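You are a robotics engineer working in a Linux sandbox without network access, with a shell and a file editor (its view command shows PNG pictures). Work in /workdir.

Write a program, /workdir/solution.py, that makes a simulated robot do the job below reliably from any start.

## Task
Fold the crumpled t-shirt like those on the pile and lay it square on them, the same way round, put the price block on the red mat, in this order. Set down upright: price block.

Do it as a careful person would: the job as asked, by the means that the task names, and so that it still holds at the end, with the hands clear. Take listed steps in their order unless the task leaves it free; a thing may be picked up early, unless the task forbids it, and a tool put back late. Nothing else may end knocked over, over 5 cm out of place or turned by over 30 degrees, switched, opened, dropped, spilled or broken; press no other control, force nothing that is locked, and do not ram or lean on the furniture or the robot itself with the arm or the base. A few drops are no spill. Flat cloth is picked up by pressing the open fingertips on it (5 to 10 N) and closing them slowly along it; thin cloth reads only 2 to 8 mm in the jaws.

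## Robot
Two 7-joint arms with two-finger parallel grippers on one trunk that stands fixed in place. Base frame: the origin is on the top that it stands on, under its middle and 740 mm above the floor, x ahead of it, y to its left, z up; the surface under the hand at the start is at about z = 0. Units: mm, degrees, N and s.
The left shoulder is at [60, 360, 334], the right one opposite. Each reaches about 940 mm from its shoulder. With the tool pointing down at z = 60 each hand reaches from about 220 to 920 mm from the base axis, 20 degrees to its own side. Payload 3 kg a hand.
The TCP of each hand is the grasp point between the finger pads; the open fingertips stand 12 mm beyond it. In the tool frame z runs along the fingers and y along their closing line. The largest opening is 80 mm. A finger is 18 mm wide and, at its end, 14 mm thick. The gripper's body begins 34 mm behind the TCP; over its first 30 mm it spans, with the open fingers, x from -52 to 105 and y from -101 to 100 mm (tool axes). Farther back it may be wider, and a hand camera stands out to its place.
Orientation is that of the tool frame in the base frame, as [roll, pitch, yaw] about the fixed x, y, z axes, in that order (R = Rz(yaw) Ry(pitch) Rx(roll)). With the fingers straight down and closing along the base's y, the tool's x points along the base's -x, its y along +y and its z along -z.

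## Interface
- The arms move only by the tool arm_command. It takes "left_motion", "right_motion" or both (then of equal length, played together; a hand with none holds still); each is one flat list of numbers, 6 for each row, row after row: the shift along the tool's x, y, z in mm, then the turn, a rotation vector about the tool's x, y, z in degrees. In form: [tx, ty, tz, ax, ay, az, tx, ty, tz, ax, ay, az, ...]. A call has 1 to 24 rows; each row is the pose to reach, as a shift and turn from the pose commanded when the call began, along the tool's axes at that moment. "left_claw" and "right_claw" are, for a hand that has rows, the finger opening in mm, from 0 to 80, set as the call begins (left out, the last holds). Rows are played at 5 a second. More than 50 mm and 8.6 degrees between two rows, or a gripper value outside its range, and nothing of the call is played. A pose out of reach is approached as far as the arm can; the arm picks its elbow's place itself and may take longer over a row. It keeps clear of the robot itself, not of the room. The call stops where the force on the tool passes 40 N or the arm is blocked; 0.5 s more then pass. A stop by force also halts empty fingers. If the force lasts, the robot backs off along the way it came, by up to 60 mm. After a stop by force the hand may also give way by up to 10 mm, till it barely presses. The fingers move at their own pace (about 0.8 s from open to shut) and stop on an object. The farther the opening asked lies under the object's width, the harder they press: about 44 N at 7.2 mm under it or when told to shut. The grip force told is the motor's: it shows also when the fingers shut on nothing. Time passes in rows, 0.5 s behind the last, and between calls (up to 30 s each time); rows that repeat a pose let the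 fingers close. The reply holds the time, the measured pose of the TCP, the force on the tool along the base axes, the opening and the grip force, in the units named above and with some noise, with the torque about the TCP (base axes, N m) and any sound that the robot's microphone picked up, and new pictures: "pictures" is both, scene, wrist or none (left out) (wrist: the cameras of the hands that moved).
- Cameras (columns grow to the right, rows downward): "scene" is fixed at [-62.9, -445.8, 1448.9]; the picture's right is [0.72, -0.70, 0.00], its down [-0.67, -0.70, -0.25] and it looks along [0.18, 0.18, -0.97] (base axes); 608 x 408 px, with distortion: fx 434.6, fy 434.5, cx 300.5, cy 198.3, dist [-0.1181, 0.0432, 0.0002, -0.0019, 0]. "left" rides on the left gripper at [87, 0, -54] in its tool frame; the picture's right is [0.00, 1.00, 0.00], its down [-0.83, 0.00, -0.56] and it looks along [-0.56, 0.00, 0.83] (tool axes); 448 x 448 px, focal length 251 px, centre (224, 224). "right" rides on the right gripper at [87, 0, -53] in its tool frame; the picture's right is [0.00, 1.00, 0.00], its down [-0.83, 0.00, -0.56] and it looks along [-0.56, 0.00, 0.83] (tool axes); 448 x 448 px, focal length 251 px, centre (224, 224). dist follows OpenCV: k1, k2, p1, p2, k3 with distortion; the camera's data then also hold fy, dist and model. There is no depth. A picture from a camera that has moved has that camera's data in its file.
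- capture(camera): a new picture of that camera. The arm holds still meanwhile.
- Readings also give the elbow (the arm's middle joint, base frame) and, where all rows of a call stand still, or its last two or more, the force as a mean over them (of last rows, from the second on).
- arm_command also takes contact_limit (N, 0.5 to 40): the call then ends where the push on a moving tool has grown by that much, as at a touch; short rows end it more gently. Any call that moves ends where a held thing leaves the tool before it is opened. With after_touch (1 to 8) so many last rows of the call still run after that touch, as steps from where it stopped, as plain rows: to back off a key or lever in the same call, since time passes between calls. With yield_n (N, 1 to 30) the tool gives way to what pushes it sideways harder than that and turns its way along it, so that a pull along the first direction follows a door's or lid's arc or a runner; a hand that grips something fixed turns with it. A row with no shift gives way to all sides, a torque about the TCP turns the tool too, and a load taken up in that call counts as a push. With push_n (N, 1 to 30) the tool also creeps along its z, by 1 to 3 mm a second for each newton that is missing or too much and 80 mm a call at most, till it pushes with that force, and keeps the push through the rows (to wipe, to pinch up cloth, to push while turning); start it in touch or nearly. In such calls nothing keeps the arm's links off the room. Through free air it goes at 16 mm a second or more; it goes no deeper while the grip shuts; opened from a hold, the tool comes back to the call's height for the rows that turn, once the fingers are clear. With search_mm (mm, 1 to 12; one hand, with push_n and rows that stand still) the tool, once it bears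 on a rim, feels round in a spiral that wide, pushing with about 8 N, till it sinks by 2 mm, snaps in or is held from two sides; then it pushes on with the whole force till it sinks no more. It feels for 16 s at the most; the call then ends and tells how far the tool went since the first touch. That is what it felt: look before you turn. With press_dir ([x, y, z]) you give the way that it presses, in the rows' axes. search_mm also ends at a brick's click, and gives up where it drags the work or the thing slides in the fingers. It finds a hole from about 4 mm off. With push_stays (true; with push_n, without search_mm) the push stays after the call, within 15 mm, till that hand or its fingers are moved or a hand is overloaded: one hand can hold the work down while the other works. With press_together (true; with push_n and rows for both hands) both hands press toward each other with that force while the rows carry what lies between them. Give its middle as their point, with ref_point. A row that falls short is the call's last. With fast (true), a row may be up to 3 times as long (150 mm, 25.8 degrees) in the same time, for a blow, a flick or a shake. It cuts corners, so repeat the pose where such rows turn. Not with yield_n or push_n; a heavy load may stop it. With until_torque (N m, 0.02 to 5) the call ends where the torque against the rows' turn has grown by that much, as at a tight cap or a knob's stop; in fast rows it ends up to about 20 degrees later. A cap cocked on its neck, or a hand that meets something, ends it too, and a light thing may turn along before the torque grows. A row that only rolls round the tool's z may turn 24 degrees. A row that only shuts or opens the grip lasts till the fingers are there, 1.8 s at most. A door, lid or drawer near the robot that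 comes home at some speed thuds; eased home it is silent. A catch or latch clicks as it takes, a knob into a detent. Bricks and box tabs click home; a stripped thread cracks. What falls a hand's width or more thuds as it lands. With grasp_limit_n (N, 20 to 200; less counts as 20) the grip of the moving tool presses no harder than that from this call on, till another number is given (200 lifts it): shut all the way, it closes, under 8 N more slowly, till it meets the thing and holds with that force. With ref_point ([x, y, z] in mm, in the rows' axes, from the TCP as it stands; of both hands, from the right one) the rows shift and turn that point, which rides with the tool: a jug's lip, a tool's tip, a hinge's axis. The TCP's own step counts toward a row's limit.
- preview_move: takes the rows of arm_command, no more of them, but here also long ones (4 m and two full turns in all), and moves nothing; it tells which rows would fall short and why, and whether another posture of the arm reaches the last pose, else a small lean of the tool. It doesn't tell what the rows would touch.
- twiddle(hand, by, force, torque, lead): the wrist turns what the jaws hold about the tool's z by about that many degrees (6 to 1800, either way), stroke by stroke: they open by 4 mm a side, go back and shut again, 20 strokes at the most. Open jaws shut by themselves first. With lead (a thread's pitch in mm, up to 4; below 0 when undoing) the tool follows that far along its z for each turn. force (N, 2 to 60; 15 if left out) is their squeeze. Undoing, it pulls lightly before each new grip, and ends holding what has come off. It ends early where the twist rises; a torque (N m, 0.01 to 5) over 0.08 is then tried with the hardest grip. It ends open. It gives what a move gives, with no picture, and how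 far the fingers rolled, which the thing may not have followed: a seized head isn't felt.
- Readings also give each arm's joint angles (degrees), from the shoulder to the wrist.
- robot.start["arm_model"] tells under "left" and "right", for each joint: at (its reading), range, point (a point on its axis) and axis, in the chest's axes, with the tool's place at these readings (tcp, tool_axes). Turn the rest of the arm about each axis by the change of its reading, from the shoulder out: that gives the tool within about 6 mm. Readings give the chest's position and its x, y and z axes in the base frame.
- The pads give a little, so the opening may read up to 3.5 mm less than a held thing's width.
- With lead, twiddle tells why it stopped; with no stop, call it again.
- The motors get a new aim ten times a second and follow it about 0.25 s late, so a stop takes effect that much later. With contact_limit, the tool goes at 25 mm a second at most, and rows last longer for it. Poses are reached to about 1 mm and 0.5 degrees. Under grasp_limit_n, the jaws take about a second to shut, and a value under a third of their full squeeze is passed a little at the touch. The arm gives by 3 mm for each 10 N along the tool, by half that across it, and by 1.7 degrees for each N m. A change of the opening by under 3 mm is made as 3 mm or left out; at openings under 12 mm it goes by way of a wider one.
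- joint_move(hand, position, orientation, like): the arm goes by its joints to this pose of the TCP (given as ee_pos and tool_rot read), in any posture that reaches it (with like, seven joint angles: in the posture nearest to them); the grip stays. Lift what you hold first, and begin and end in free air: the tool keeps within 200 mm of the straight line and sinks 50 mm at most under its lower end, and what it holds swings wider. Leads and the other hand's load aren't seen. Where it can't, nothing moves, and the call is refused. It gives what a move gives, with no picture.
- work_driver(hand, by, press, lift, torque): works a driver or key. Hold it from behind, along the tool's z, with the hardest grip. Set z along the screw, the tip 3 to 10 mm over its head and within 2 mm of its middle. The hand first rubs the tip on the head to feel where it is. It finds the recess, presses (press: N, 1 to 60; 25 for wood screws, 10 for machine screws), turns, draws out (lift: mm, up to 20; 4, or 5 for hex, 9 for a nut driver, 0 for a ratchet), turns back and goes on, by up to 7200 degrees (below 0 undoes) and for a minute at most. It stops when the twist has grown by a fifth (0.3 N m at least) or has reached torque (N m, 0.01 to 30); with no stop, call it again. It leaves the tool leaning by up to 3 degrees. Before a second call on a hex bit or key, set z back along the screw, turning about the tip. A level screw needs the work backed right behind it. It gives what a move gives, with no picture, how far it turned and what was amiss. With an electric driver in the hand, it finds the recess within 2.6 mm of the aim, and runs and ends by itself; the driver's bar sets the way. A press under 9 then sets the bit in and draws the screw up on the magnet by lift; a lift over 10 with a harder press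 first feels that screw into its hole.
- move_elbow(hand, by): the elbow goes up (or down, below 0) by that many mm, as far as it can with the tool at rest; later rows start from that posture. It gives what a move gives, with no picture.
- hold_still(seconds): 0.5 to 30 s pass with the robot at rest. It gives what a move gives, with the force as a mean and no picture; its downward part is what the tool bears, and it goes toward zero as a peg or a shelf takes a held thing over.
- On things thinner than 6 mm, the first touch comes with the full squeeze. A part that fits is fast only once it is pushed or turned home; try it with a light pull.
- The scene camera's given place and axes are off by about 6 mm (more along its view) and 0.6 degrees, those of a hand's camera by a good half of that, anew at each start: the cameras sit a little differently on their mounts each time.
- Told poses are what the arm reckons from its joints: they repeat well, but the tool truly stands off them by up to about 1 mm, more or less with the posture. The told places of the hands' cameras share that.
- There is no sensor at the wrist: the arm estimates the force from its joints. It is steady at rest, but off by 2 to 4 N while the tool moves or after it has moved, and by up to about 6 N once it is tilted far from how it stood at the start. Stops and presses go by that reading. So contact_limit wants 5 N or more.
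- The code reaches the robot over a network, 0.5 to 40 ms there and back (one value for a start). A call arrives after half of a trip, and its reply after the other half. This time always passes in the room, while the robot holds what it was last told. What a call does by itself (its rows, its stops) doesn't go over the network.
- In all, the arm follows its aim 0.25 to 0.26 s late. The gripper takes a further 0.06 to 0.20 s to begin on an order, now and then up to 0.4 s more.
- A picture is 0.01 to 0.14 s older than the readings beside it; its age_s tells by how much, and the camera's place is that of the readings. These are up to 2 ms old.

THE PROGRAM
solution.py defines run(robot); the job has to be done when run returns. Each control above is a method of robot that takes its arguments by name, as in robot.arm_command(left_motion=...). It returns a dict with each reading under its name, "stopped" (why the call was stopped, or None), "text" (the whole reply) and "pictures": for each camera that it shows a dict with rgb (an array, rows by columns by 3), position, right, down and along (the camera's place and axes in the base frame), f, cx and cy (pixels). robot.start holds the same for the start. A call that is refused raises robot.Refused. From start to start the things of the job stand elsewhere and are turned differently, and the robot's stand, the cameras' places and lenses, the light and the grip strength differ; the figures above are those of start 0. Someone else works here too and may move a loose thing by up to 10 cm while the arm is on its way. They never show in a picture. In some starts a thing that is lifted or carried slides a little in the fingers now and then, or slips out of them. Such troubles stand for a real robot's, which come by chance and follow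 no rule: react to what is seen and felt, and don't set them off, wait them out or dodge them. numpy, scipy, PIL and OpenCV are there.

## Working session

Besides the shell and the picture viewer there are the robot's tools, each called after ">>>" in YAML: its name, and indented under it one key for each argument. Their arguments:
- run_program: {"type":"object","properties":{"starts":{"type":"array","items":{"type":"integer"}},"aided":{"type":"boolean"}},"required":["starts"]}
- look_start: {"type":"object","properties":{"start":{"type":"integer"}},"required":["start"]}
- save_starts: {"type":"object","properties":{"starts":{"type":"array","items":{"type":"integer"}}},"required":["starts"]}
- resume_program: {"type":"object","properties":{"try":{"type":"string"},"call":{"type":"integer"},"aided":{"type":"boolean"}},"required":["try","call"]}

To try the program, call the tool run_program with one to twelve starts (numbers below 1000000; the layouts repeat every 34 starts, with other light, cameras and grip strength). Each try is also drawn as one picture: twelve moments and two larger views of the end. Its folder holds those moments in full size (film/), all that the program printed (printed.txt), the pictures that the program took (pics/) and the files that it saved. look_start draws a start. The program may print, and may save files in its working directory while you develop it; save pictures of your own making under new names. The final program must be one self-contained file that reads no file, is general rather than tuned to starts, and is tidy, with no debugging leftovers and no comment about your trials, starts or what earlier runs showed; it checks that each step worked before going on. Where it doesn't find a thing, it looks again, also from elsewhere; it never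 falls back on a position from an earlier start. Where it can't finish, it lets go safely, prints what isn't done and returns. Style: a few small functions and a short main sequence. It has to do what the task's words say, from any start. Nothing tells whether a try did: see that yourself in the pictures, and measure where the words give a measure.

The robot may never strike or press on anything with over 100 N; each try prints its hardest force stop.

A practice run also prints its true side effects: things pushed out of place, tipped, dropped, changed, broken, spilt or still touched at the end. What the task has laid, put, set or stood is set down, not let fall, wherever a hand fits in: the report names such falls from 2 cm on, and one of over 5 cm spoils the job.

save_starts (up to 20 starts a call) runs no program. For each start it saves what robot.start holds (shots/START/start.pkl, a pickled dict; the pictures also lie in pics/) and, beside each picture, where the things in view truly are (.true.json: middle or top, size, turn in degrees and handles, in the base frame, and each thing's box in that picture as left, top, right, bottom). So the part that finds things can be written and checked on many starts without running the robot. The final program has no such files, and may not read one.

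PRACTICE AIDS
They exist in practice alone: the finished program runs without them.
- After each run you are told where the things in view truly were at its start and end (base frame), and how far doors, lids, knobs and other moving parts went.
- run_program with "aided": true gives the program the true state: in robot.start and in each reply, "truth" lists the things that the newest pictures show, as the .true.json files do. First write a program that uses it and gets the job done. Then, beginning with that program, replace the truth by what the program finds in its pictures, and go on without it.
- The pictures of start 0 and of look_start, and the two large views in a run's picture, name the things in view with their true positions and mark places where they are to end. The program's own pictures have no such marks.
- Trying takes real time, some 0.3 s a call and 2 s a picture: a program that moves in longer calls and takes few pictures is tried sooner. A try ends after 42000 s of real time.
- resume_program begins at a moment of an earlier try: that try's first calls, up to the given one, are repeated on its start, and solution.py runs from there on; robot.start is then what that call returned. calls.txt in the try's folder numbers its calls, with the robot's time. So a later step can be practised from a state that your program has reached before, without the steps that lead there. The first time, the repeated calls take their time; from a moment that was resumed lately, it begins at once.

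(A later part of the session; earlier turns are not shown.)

View /workdir/tmp/m0.jpg

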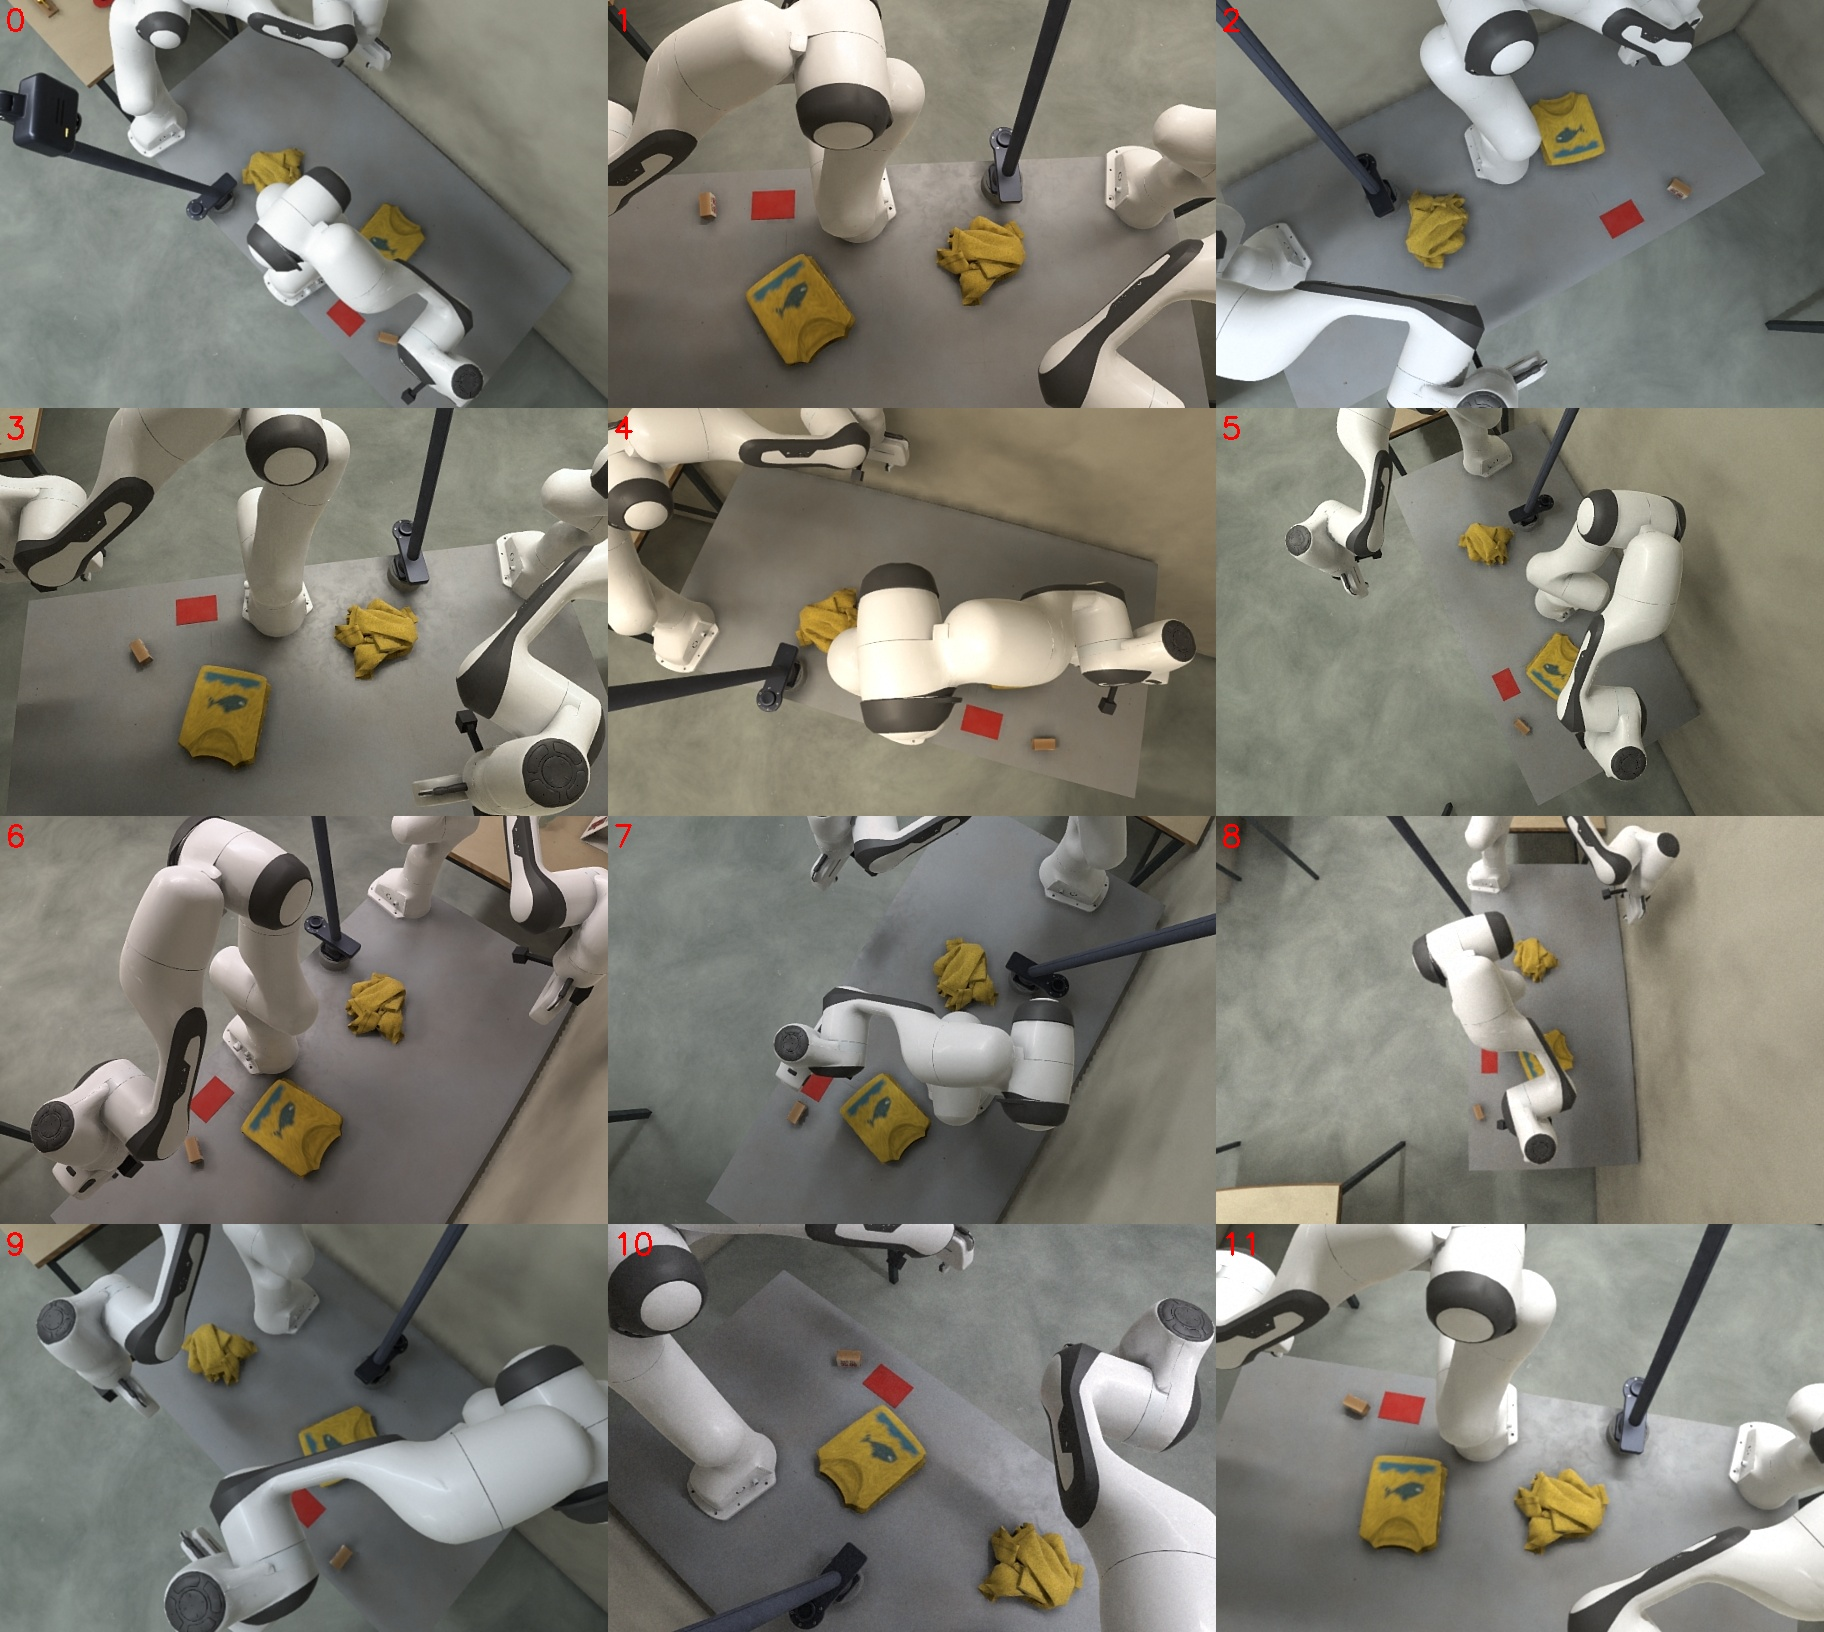

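View /workdir/tmp/m1.jpg

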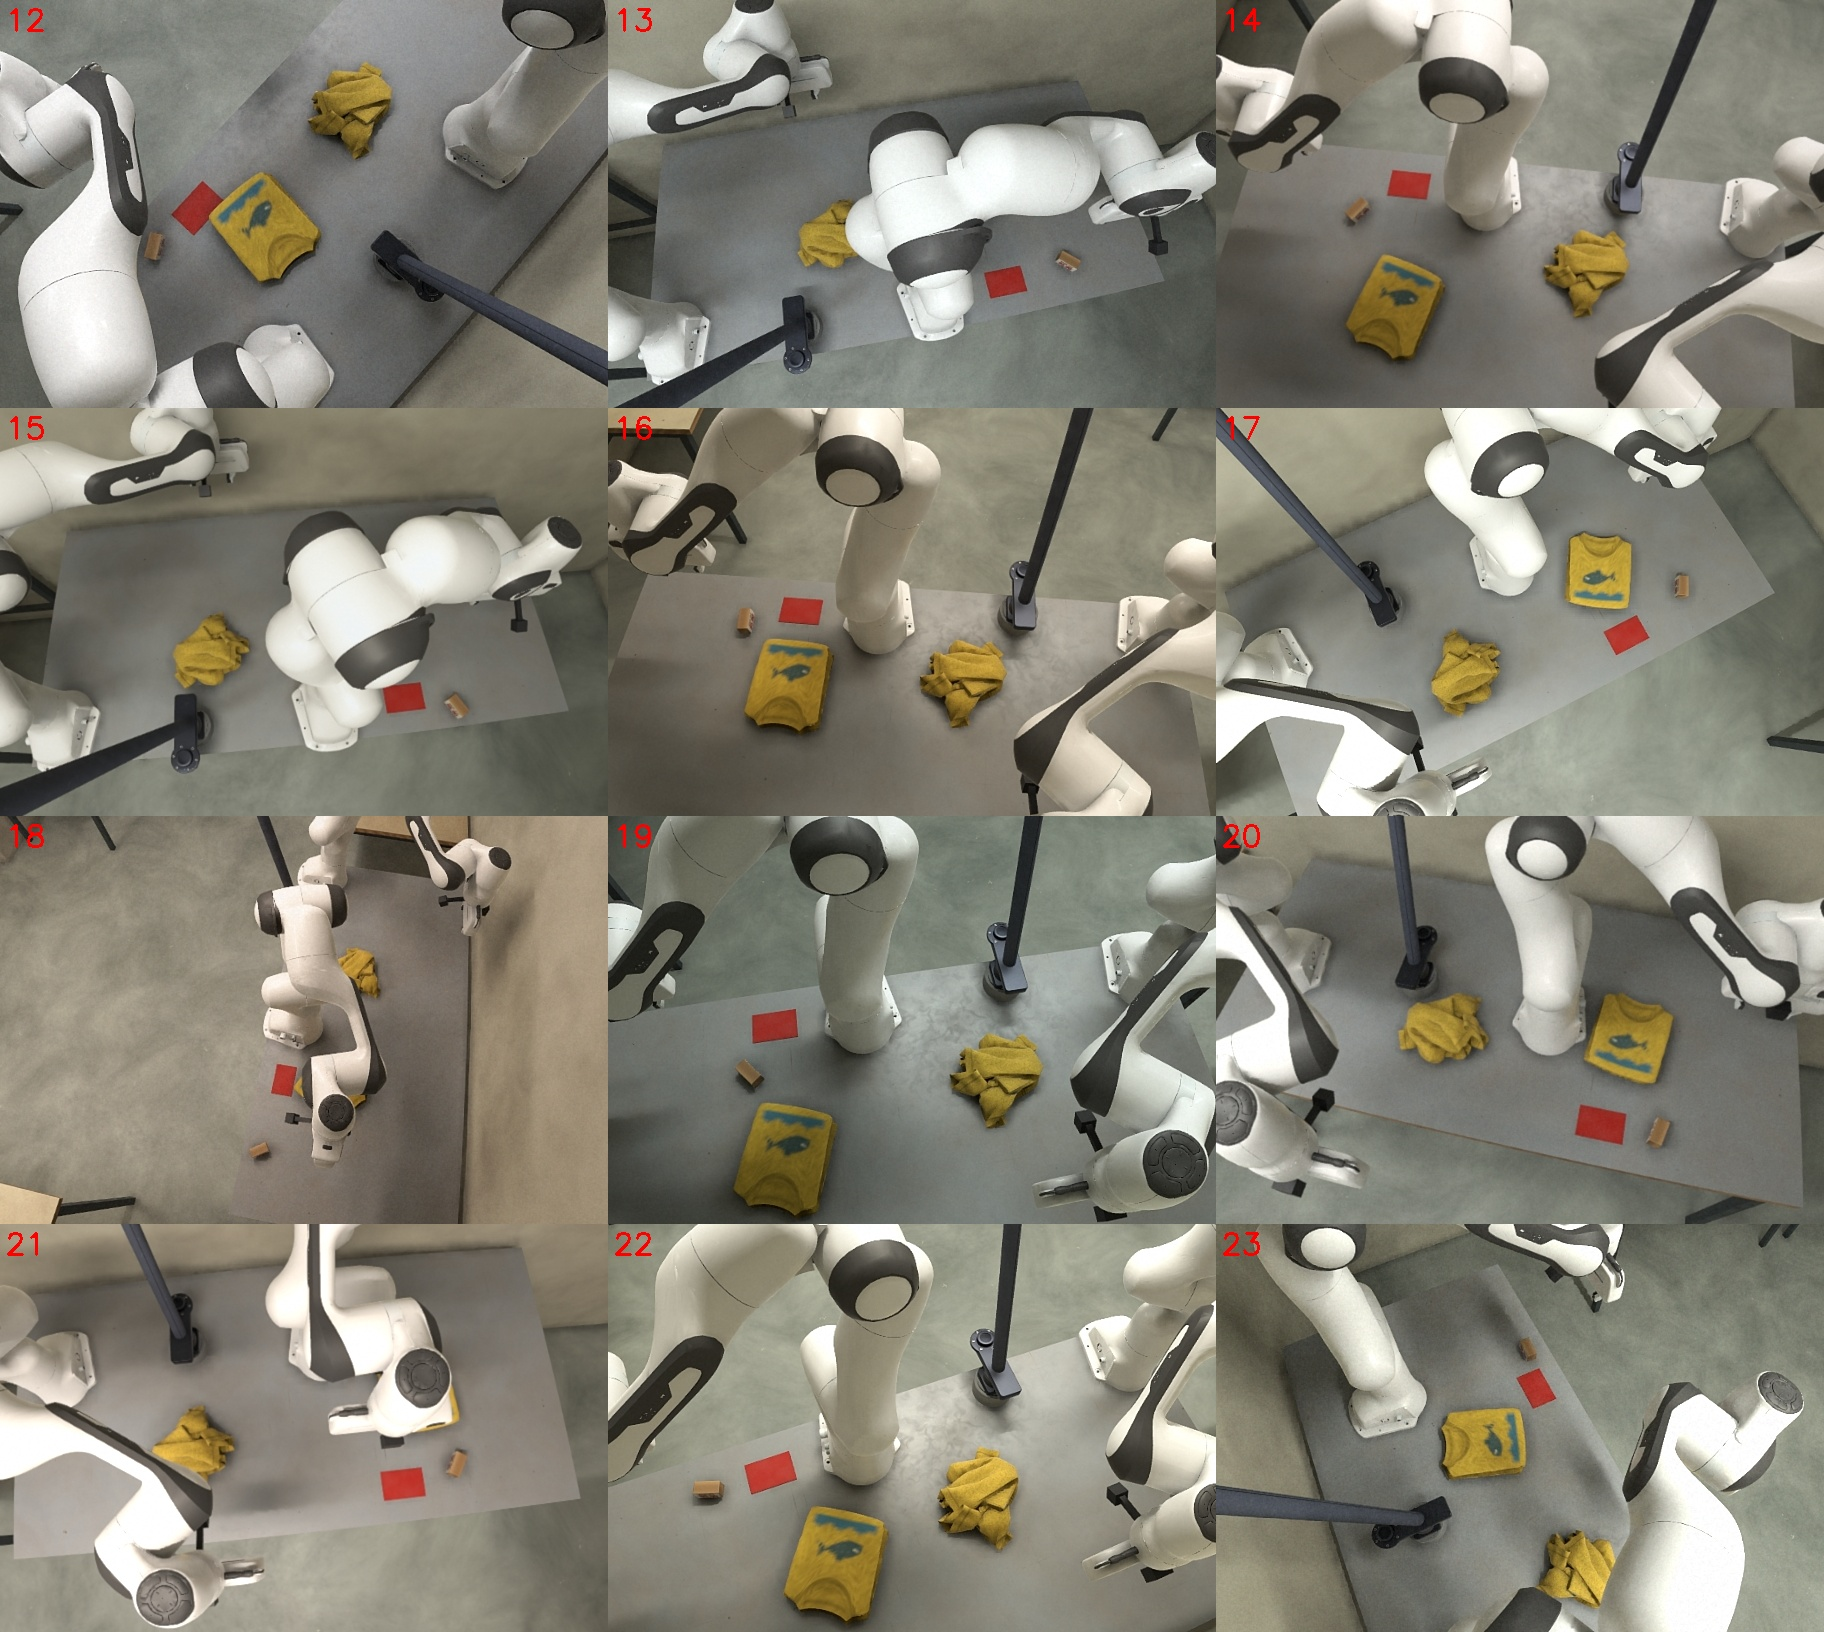

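View /workdir/tmp/m2.jpg

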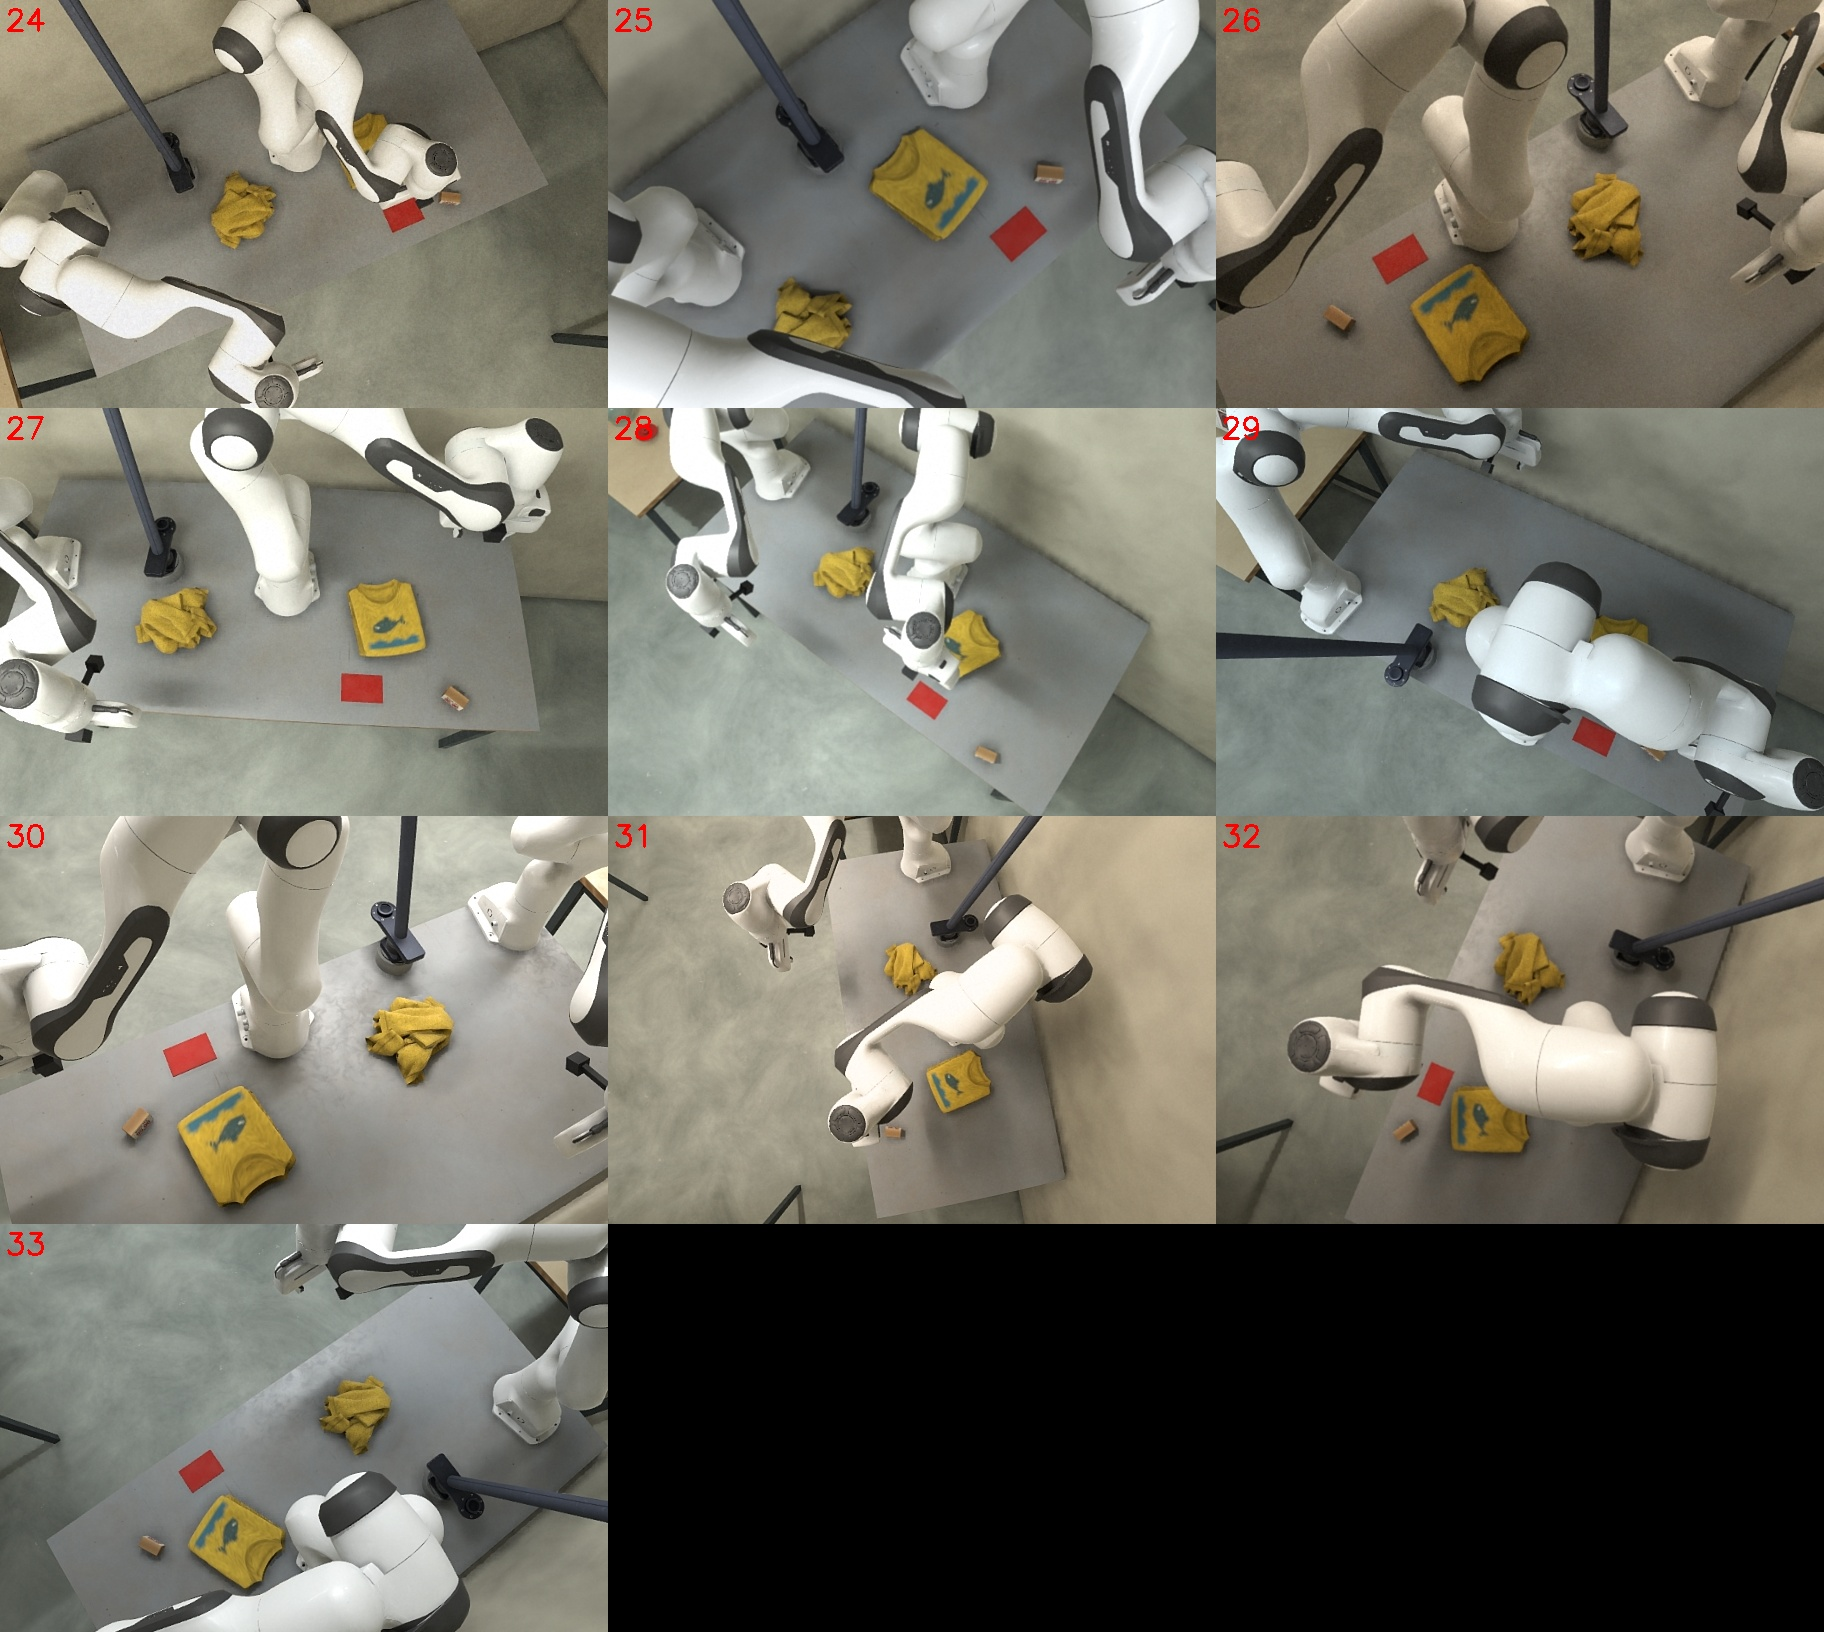

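```bash
cd /workdir; cat > tmp/rect.py <<'E'
import pickle,json,cv2,numpy as np
def project(p,P):
    d=P-p['position']
    z=d@p['along']; x=d@p['right']/z; y=d@p['down']/z
    if 'dist' in p:
        k1,k2,p1,p2,k3=p['dist']; r=x*x+y*y; s=1+k1*r+k2*r*r+k3*r**3
        x,y=x*s+2*p1*x*y+p2*(r+2*x*x),y*s+p1*(r+2*y*y)+2*p2*x*y
    u=p['f']*x+p['cx']; v=p.get('fy',p['f'])*y+p['cy']
    u=np.where(z>0,u,-1e4)
    return u,v
def rect(p,x0,x1,y0,y1,res,z=0):
    xs=np.arange(x1,x0,-res); ys=np.arange(y1,y0,-res)
    X,Y=np.meshgrid(xs,ys,indexing='ij')
    u,v=project(p,np.stack([X,Y,np.full_like(X,z,dtype=float)],-1).astype(float))
    return cv2.remap(p['rgb'],u.astype(np.float32),v.astype(np.float32),cv2.INTER_CUBIC)
if __name__=='__main__':
  for b in range(2):
    ims=[]
    for i in range(b*18,b*18+18):
        if i<34:
            p=pickle.load(open(f'shots/{i}/start.pkl','rb'))['pictures']['scene']
            im=rect(p,-300,800,-1100,1100,3.6)[:,:,::-1].copy()
            for x in range(-200,800,200): cv2.line(im,(0,int((800-x)/3.6)),(20,int((800-x)/3.6)),(0,255,255),1); cv2.putText(im,str(x),(20,int((800-x)/3.6)),0,.35,(0,255,255))
            for y in range(-1000,1100,200): cv2.line(im,(int((1100-y)/3.6),0),(int((1100-y)/3.6),10),(0,255,255),1)
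            cv2.putText(im,str(i),(60,40),0,1,(0,0,255),2)
        else: im=np.zeros_like(im)
        ims.append(im)
    cv2.imwrite(f'tmp/m{b}.jpg',np.vstack([np.hstack(ims[r*3:r*3+3]) for r in range(6)]))
E
python3 tmp/rect.py
```

```text
(no output)
```

View /workdir/tmp/m0.jpg

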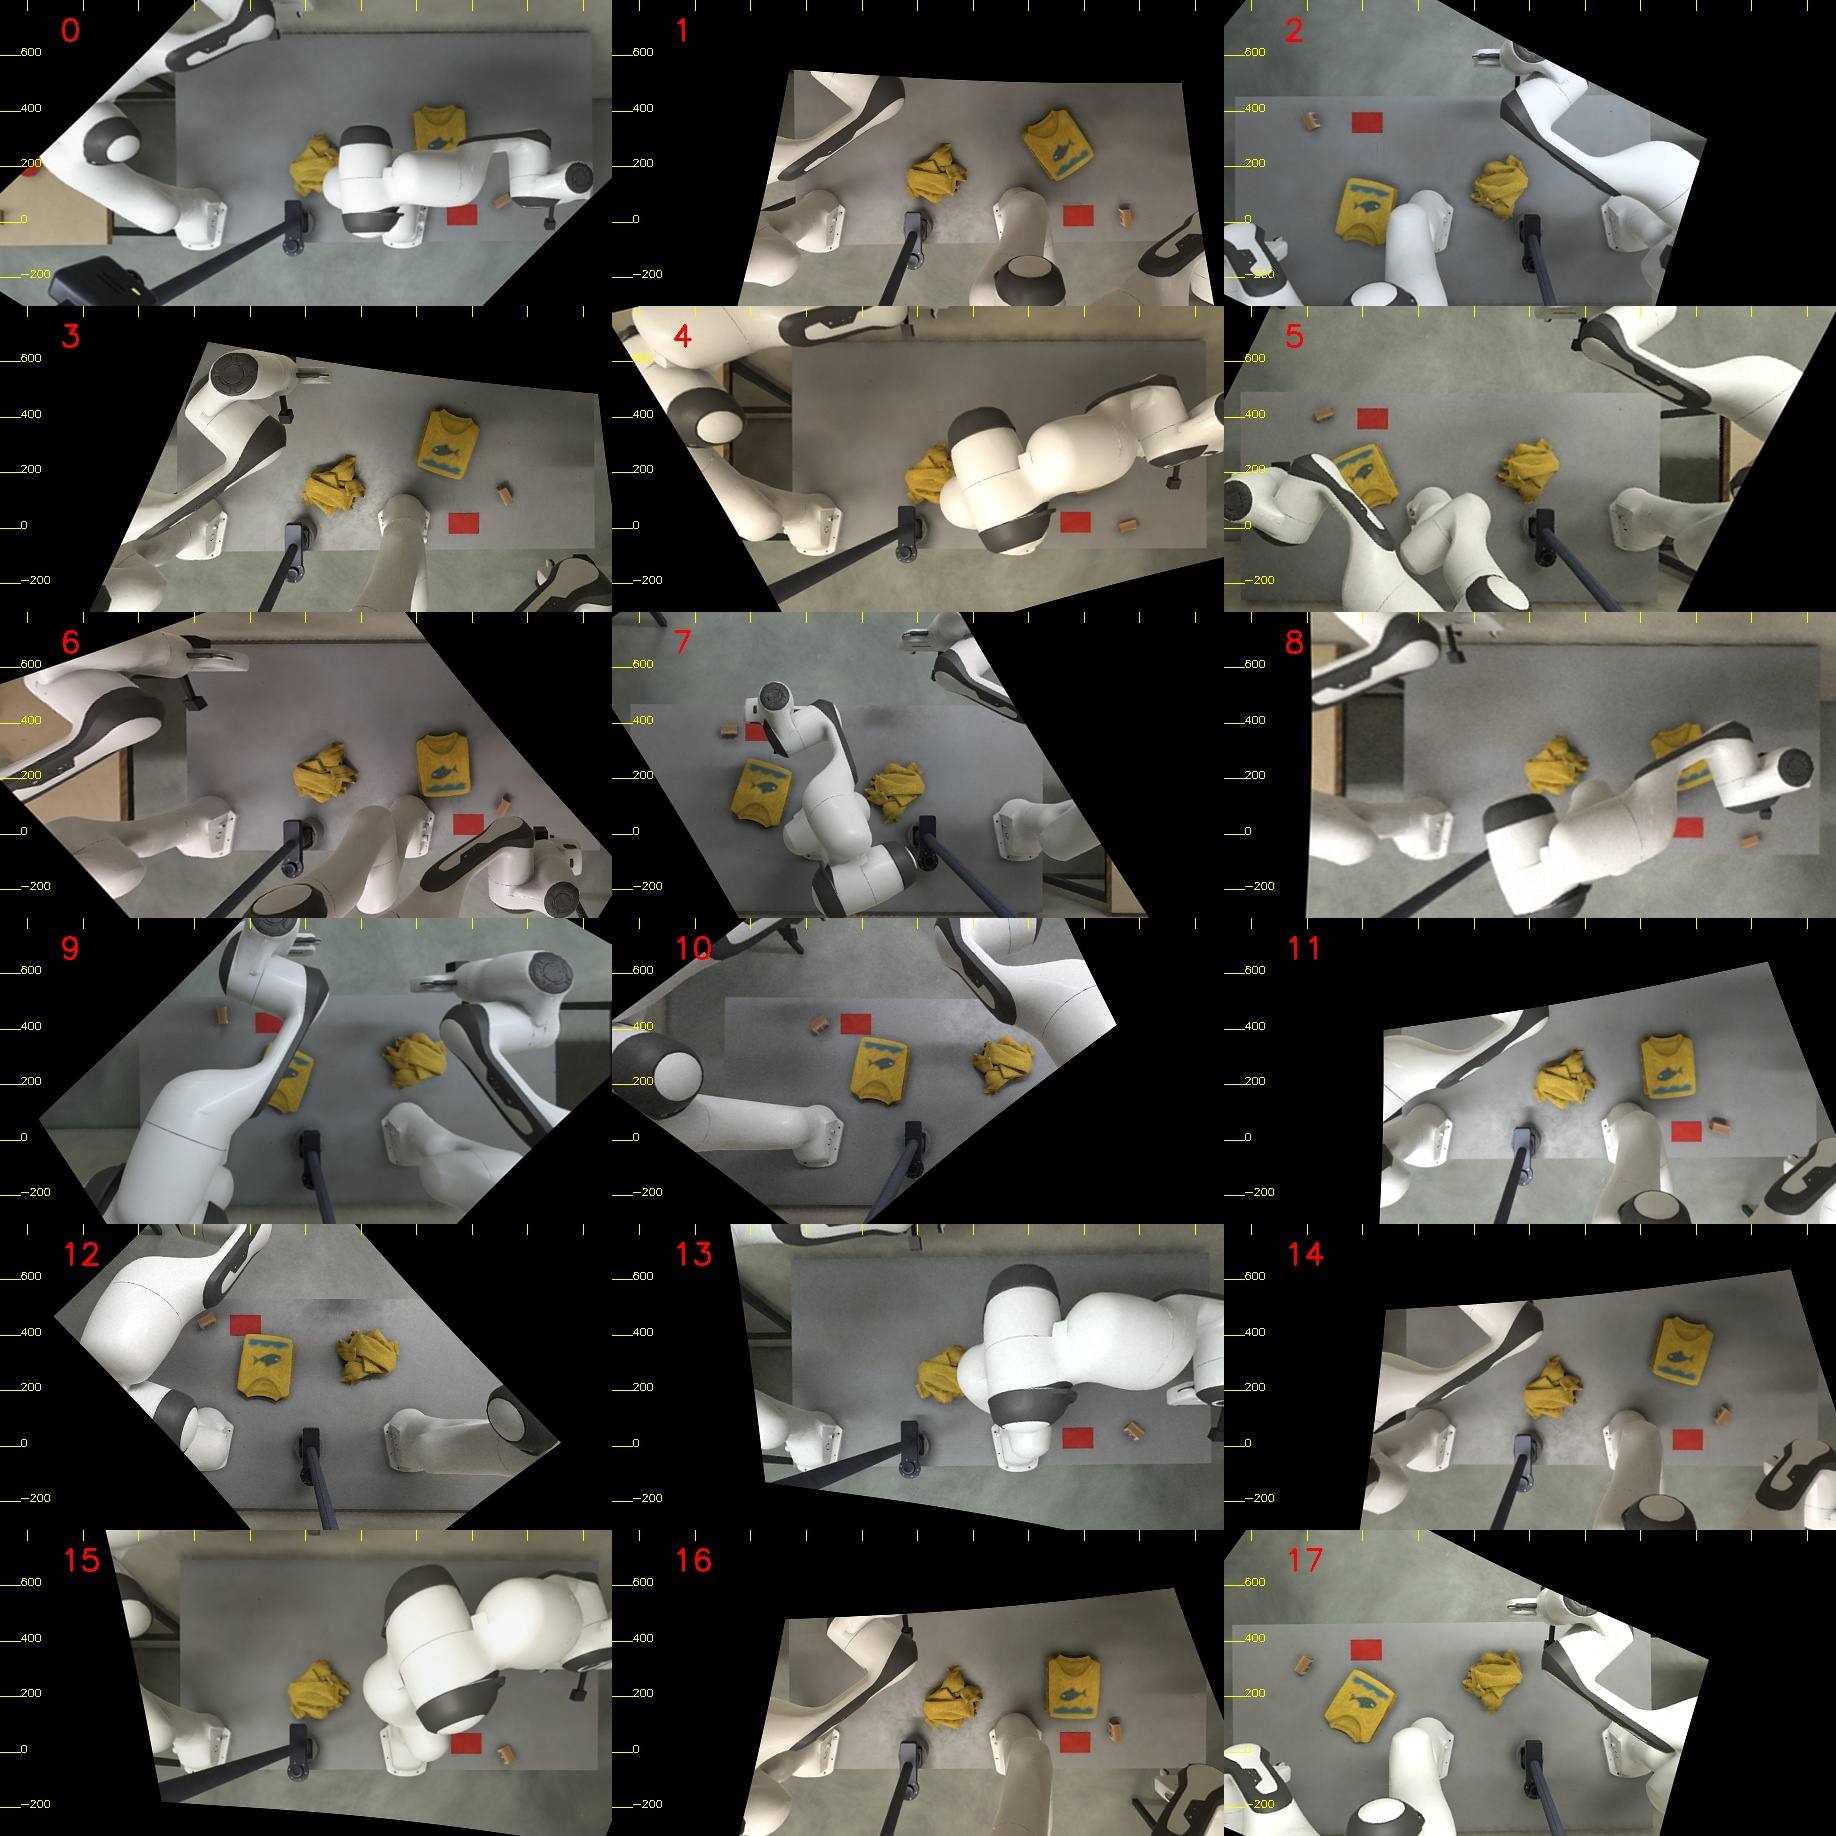

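```bash
cd /workdir; mkdir -p dev; cat > dev/base0.py <<'E'
import time, pickle
import numpy as np, cv2
from scipy.spatial.transform import Rotation as Rot, Slerp

def down(yaw, tilt=0.0, toward=0.0):
    """Tool pointing down; the camera looks toward heading yaw; the fingers lean by tilt toward heading `toward`."""
    base = Rot.from_euler('xyz', [180, 0, 180 + yaw], degrees=True)
    a = np.radians(toward)
    return Rot.from_rotvec(np.radians(tilt) * np.array([np.sin(a), -np.cos(a), 0])) * base

class Rig:
    def __init__(s, robot):
        s.r = robot; s.last = robot.start; s.cmd = {}; s.t0 = time.time(); s.n = 0
        for h in ('left', 'right'): s.cmd[h] = s.pose(h)
    def pose(s, h):
        return np.array(s.last[h + '_ee_pos'], float), Rot.from_euler('xyz', s.last[h + '_tool_rot'], degrees=True)
    def note(s, rep, what=''):
        s.last = rep; s.n += 1
        print(s.n, what, 't=%.1f' % rep['time_s'], 'real=%.0f' % (time.time() - s.t0), rep.get('stopped'),
              *[(h[0], rep[h + '_ee_pos'], rep[h + '_contact_force'], rep[h + '_opening']) for h in ('left', 'right')], flush=True)
        return rep
    def play(s, paths, claws={}, **kw):
        n = len(next(iter(paths.values())))
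        for i in range(0, n, 24):
            args = dict(kw)
            for h, path in paths.items():
                p0, r0 = s.cmd[h]
                rows = [np.r_[r0.inv().apply(p - p0), (r0.inv() * r).as_rotvec(degrees=True)] for p, r in path[i:i + 24]]
                args[h + '_motion'] = [round(float(v), 3) for v in np.ravel(rows)]
                if h in claws: args[h + '_claw'] = claws[h]
            rep = s.note(s.r.arm_command(**args), 'cmd')
            for h, path in paths.items():
                s.cmd[h] = path[i:i + 24][-1]
                if rep['stopped'] or 'push_n' in kw or np.linalg.norm(s.cmd[h][0] - s.pose(h)[0]) > 6: s.cmd[h] = s.pose(h)
            if rep['stopped']: print(rep['text'][:400]); break
        return rep
    def go(s, goals, step=45, turn=8, claws={}, hold=0, **kw):
        """goals: hand -> list of (pos, rot) waypoints."""
        goals = {h: (g if isinstance(g, list) else [g]) for h, g in goals.items()}
        paths = {h: [] for h in goals}; cur = {h: s.cmd[h] for h in goals}
        for k in range(len(next(iter(goals.values())))):
            nxt = {h: (np.array(g[k][0], float), g[k][1] if g[k][1] is not None else cur[h][1]) for h, g in goals.items()}
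            n = max(1, *[int(np.ceil(max(np.linalg.norm(nxt[h][0] - cur[h][0]) / step, np.degrees((cur[h][1].inv() * nxt[h][1]).magnitude()) / turn))) for h in goals])
            for h in goals:
                rv = (cur[h][1].inv() * nxt[h][1]).as_rotvec()
                paths[h] += [(cur[h][0] + (nxt[h][0] - cur[h][0]) * i / n, cur[h][1] * Rot.from_rotvec(rv * i / n)) for i in range(1, n + 1)]
            cur = nxt
        for h in goals: paths[h] += [paths[h][-1]] * hold
        return s.play(paths, claws, **kw)
    def jump(s, h, p, r, like=None):
        kw = {} if like is None else {'like': [float(v) for v in like]}
        s.note(s.r.joint_move(hand=h, position=[float(v) for v in p], orientation=[float(v) for v in r.as_euler('xyz', degrees=True)], **kw), 'jump')
        s.cmd[h] = s.pose(h)
    def shot(s, cam):
        rep = s.r.capture(camera=cam); s.n += 1
        print(s.n, 'shot', cam, 'real=%.0f' % (time.time() - s.t0))
        if 'truth' in rep: print('   truth', [t for t in rep['truth'] if t['name'] == 'yellow t-shirt'] if isinstance(rep['truth'], list) else rep['truth'])
        return rep['pictures'][cam]
E
cat > dev/e1.py <<'E'
def run(robot):
    g = Rig(robot)
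    import os; print(os.getcwd(), os.listdir('.'))
    print(robot.start['truth'])
    c = np.array([166., -113, 0])
    g.go({'left': ([330, -113, 260], down(180 - 90))})
    print(g.last['left_joint angles'])
    g.go({'left': (c + [0, -100, 230], down(90, 25, -90))})
    print(g.last['left_joint angles'])
    g.shot('left')
    g.go({'left': (c + [0, 0, 120], down(90))})
    g.shot('left')
    g.go({'left': (c + [0, 0, 35], down(90))})
    g.go({'left': (c + [0, 0, 35], down(90))}, claws={'left': 0}, hold=5)
    g.go({'left': [(c + [0, 0, 300], None), ([330, 0, 520], None)]})
    g.shot('left'); g.shot('scene')
E
cat dev/base0.py dev/e1.py > solution.py
```

```text
(no output)
```

>>> run_program:
  starts: [3]
  aided: true

```text
start 3: the program ran to its end; ended at 10 s after 10 calls; force stops 0; side effects: none; picture: runs/004_start3/film.png
truly, at the start (base frame, mm): yellow t-shirt middle [166.0, -113.0, 28.0], its own corners (two of the hem, then the upper outer ends) [[109.0, -80.0, 2.0], [114.0, -171.0, 2.0], [137.0, -206.0, 1.0], [145.0, -22.0, 1.0]], the middle of its top edge [256.0, -159.0, 2.0], 20% lying open; price block middle [132.0, -719.0, 17.0], turned -151.0 degrees; red mat top [25.0, -575.0, 3.0], turned -90.0 degrees
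truly, at the end (base frame, mm): yellow t-shirt middle [166.0, -113.0, 28.0], its own corners (two of the hem, then the upper outer ends) [[109.0, -80.0, 2.0], [114.0, -171.0, 2.0], [137.0, -206.0, 1.0], [145.0, -22.0, 1.0]], the middle of its top edge [256.0, -159.0, 2.0], 20% lying open; price block middle [132.0, -719.0, 17.0], turned -151.0 degrees; red mat top [25.0, -575.0, 3.0], turned -90.0 degrees; folded yellow t-shirt middle [318.0, -515.0, 31.0], turned -109.0 degrees; folded yellow t-shirt middle [327.0, -513.0, 10.0], turned -111.0 degrees
19.0, 17.0], 'size': [60.0, 30.0, 34.0], 'yaw': -151.0, 'tilt': 0, 'foot_top_z': [0.0, 34.0]}, {'name': 'red mat', 'top': [25.0, -575.0, 3.0], 'size': [110.0, 75.0], 'yaw': -90.0}]
1 cmd t=4.8 real=6 None ('l', [329.7, -112.6, 259.8], [0.2, 0.6, 0.2], 80.0) ('r', [68.6, -779.3, 322.8], [-0.1, -0.4, 0.1], 80.0)
[139.3, 53.2, -92.6, 120.3, 56.2, 74.3, 113.0]
2 cmd t=6.3 real=8 None ('l', [196.3, -194.3, 235.7], [-0.9, 1.5, 0.6], 80.0) ('r', [68.2, -779.2, 322.9], [-0.1, -0.5, 0.0], 80.0)
[157.4, 42.4, -85.8, 129.0, 71.3, 47.9, 119.1]
3 shot left real=9
   truth [{'name': 'yellow t-shirt', 'centre': [166.0, -113.0, 28.0], 'corners': [[98.0, -14.0, 13.0], [122.0, -217.0, 11.0], [266.0, -191.0, 7.0], [196.0, -18.0, 38.0]], 'top_z': 73.0, 'own_corners': [[109.0, -80.0, 2.0], [114.0, -171.0, 2.0], [137.0, -206.0, 1.0], [145.0, -22.0, 1.0]], 'lies_open': 0.2, 'neck': [256.0, -159.0, 2.0]}]
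4 cmd t=7.0 real=10 None ('l', [196.3, -194.1, 235.8], [-0.7, 1.4, 0.6], 80.0) ('r', [68.4, -779.3, 322.9], [-0.1, -0.5, 0.1], 80.0)
5 shot left real=10
   truth [{'name': 'yellow t-shirt', 'centre': [166.0, -113.0, 28.0], 'corners': [[98.0, -14.0, 13.0], [122.0, -217.0, 11.0], [266.0, -191.0, 7.0], [196.0, -18.0, 38.0]], 'top_z': 73.0, 'own_corners': [[109.0, -80.0, 2.0], [114.0, -171.0, 2.0], [137.0, -206.0, 1.0], [145.0, -22.0, 1.0]], 'lies_open': 0.2, 'neck': [256.0, -159.0, 2.0]}]
6 cmd t=7.7 real=11 None ('l', [196.3, -194.1, 235.8], [-0.7, 1.5, 0.6], 80.0) ('r', [68.4, -779.3, 322.9], [-0.1, -0.6, 0.1], 80.0)
7 cmd t=8.9 real=13 None ('l', [196.4, -194.0, 235.6], [-0.2, 1.4, 0.7], 0.0) ('r', [68.4, -779.3, 322.9], [0.0, -0.5, 0.0], 80.0)
8 cmd t=9.6 real=14 None ('l', [190.7, -178.8, 248.8], [-1.4, 0.8, 0.1], 0.0) ('r', [68.4, -779.4, 322.9], [-0.2, -0.7, 0.1], 80.0)
9 shot left real=14
   truth [{'name': 'yellow t-shirt', 'centre': [166.0, -113.0, 28.0], 'corners': [[98.0, -14.0, 13.0], [122.0, -217.0, 11.0], [266.0, -191.0, 7.0], [196.0, -18.0, 38.0]], 'top_z': 73.0, 'own_corners': [[109.0, -80.0, 2.0], [114.0, -171.0, 2.0], [137.0, -206.0, 1.0], [145.0, -22.0, 1.0]], 'lies_open': 0.2, 'neck': [256.0, -159.0, 2.0]}]
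10 shot scene real=15
   truth [{'name': 'yellow t-shirt', 'centre': [166.0, -113.0, 28.0], 'corners': [[98.0, -14.0, 13.0], [122.0, -217.0, 11.0], [266.0, -191.0, 7.0], [196.0, -18.0, 38.0]], 'top_z': 73.0, 'own_corners': [[109.0, -80.0, 2.0], [114.0, -171.0, 2.0], [137.0, -206.0, 1.0], [145.0, -22.0, 1.0]], 'lies_open': 0.2, 'neck': [256.0, -159.0, 2.0]}]
```

```bash
cd /workdir; ls -R runs/004_start3; head -c 1500 runs/004_start3/printed.txt; cat runs/004_start3/calls.txt | cut -c1-300
```

```text
runs/004_start3:
calls.txt
film
film.png
pics
printed.txt
solution.py

runs/004_start3/film:
00_0s.png
01_0s.png
02_6s.png
03_6s.png
04_6s.png
05_6s.png
06_10s.png
07_10s.png
08_10s.png
09_10s.png
10_10s.png
11_10s.png

runs/004_start3/pics:
000_left.json
000_left.png
000_right.json
000_right.png
000_scene.json
000_scene.png
004_left.json
004_left.png
006_left.json
006_left.png
010_left.json
010_left.png
011_scene.json
011_scene.png
/workdir/runs/004_start3 ['.link', 'solution.py', 'printed.txt', 'pics']
[{'name': 'yellow t-shirt', 'centre': [166.0, -113.0, 28.0], 'corners': [[98.0, -14.0, 13.0], [122.0, -217.0, 11.0], [266.0, -191.0, 7.0], [196.0, -18.0, 38.0]], 'top_z': 73.0, 'own_corners': [[109.0, -80.0, 2.0], [114.0, -171.0, 2.0], [137.0, -206.0, 1.0], [145.0, -22.0, 1.0]], 'lies_open': 0.2, 'neck': [256.0, -159.0, 2.0]}, {'name': 'price block', 'centre': [132.0, -719.0, 17.0], 'size': [60.0, 30.0, 34.0], 'yaw': -151.0, 'tilt': 0, 'foot_top_z': [0.0, 34.0]}, {'name': 'red mat', 'top': [25.0, -575.0, 3.0], 'size': [110.0, 75.0], 'yaw': -90.0}]
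1 cmd t=4.8 real=6 None ('l', [329.7, -112.6, 259.8], [0.2, 0.6, 0.2], 80.0) ('r', [68.6, -779.3, 322.8], [-0.1, -0.4, 0.1], 80.0)
[139.3, 53.2, -92.6, 120.3, 56.2, 74.3, 113.0]
2 cmd t=6.3 real=8 None ('l', [196.3, -194.3, 235.7], [-0.9, 1.5, 0.6], 80.0) ('r', [68.2, -779.2, 322.9], [-0.1, -0.5, 0.0], 80.0)
[157.4, 42.4, -85.8, 129.0, 71.3, 47.9, 119.1]
3 shot left real=9
   truth [{'name': 'yellow t-shirt', 'centre': [166.0, -113.0, 28.0], 'corners': [[98.0, -14.0, 13.0], [122.0, -217.0, 11.0], [266.0, -191.0, 7.0], [196.0, -18.0, 38.0]], 'top_z': 73.0, 'own_corners': [[109.0, -80.0, 2.0], [114.0, -171.0, 2.0], [137.0, -206.0, 1.0], [145.0, -22.0, 1.0]], 'lies_open': 0.2, 'neck': [256.0, -159.0, 2.0]}]
4 cmd t=7.0 real=10 None ('l', [196.3, -194.1, 235.8], [-0.7, 1.4, 0.6], 80.0) ('r', [68.4, -779.3, 322.9], [-0.1, -0.5, 0.1], 80.0)
5 shot left real=10
   tru1 4.8 s arm_command
2 6.3 s arm_command
3 6.3 s capture
4 7.0 s arm_command
5 7.0 s capture
6 7.7 s arm_command
7 8.9 s arm_command
8 9.6 s arm_command
9 9.7 s capture
10 9.7 s capture
```

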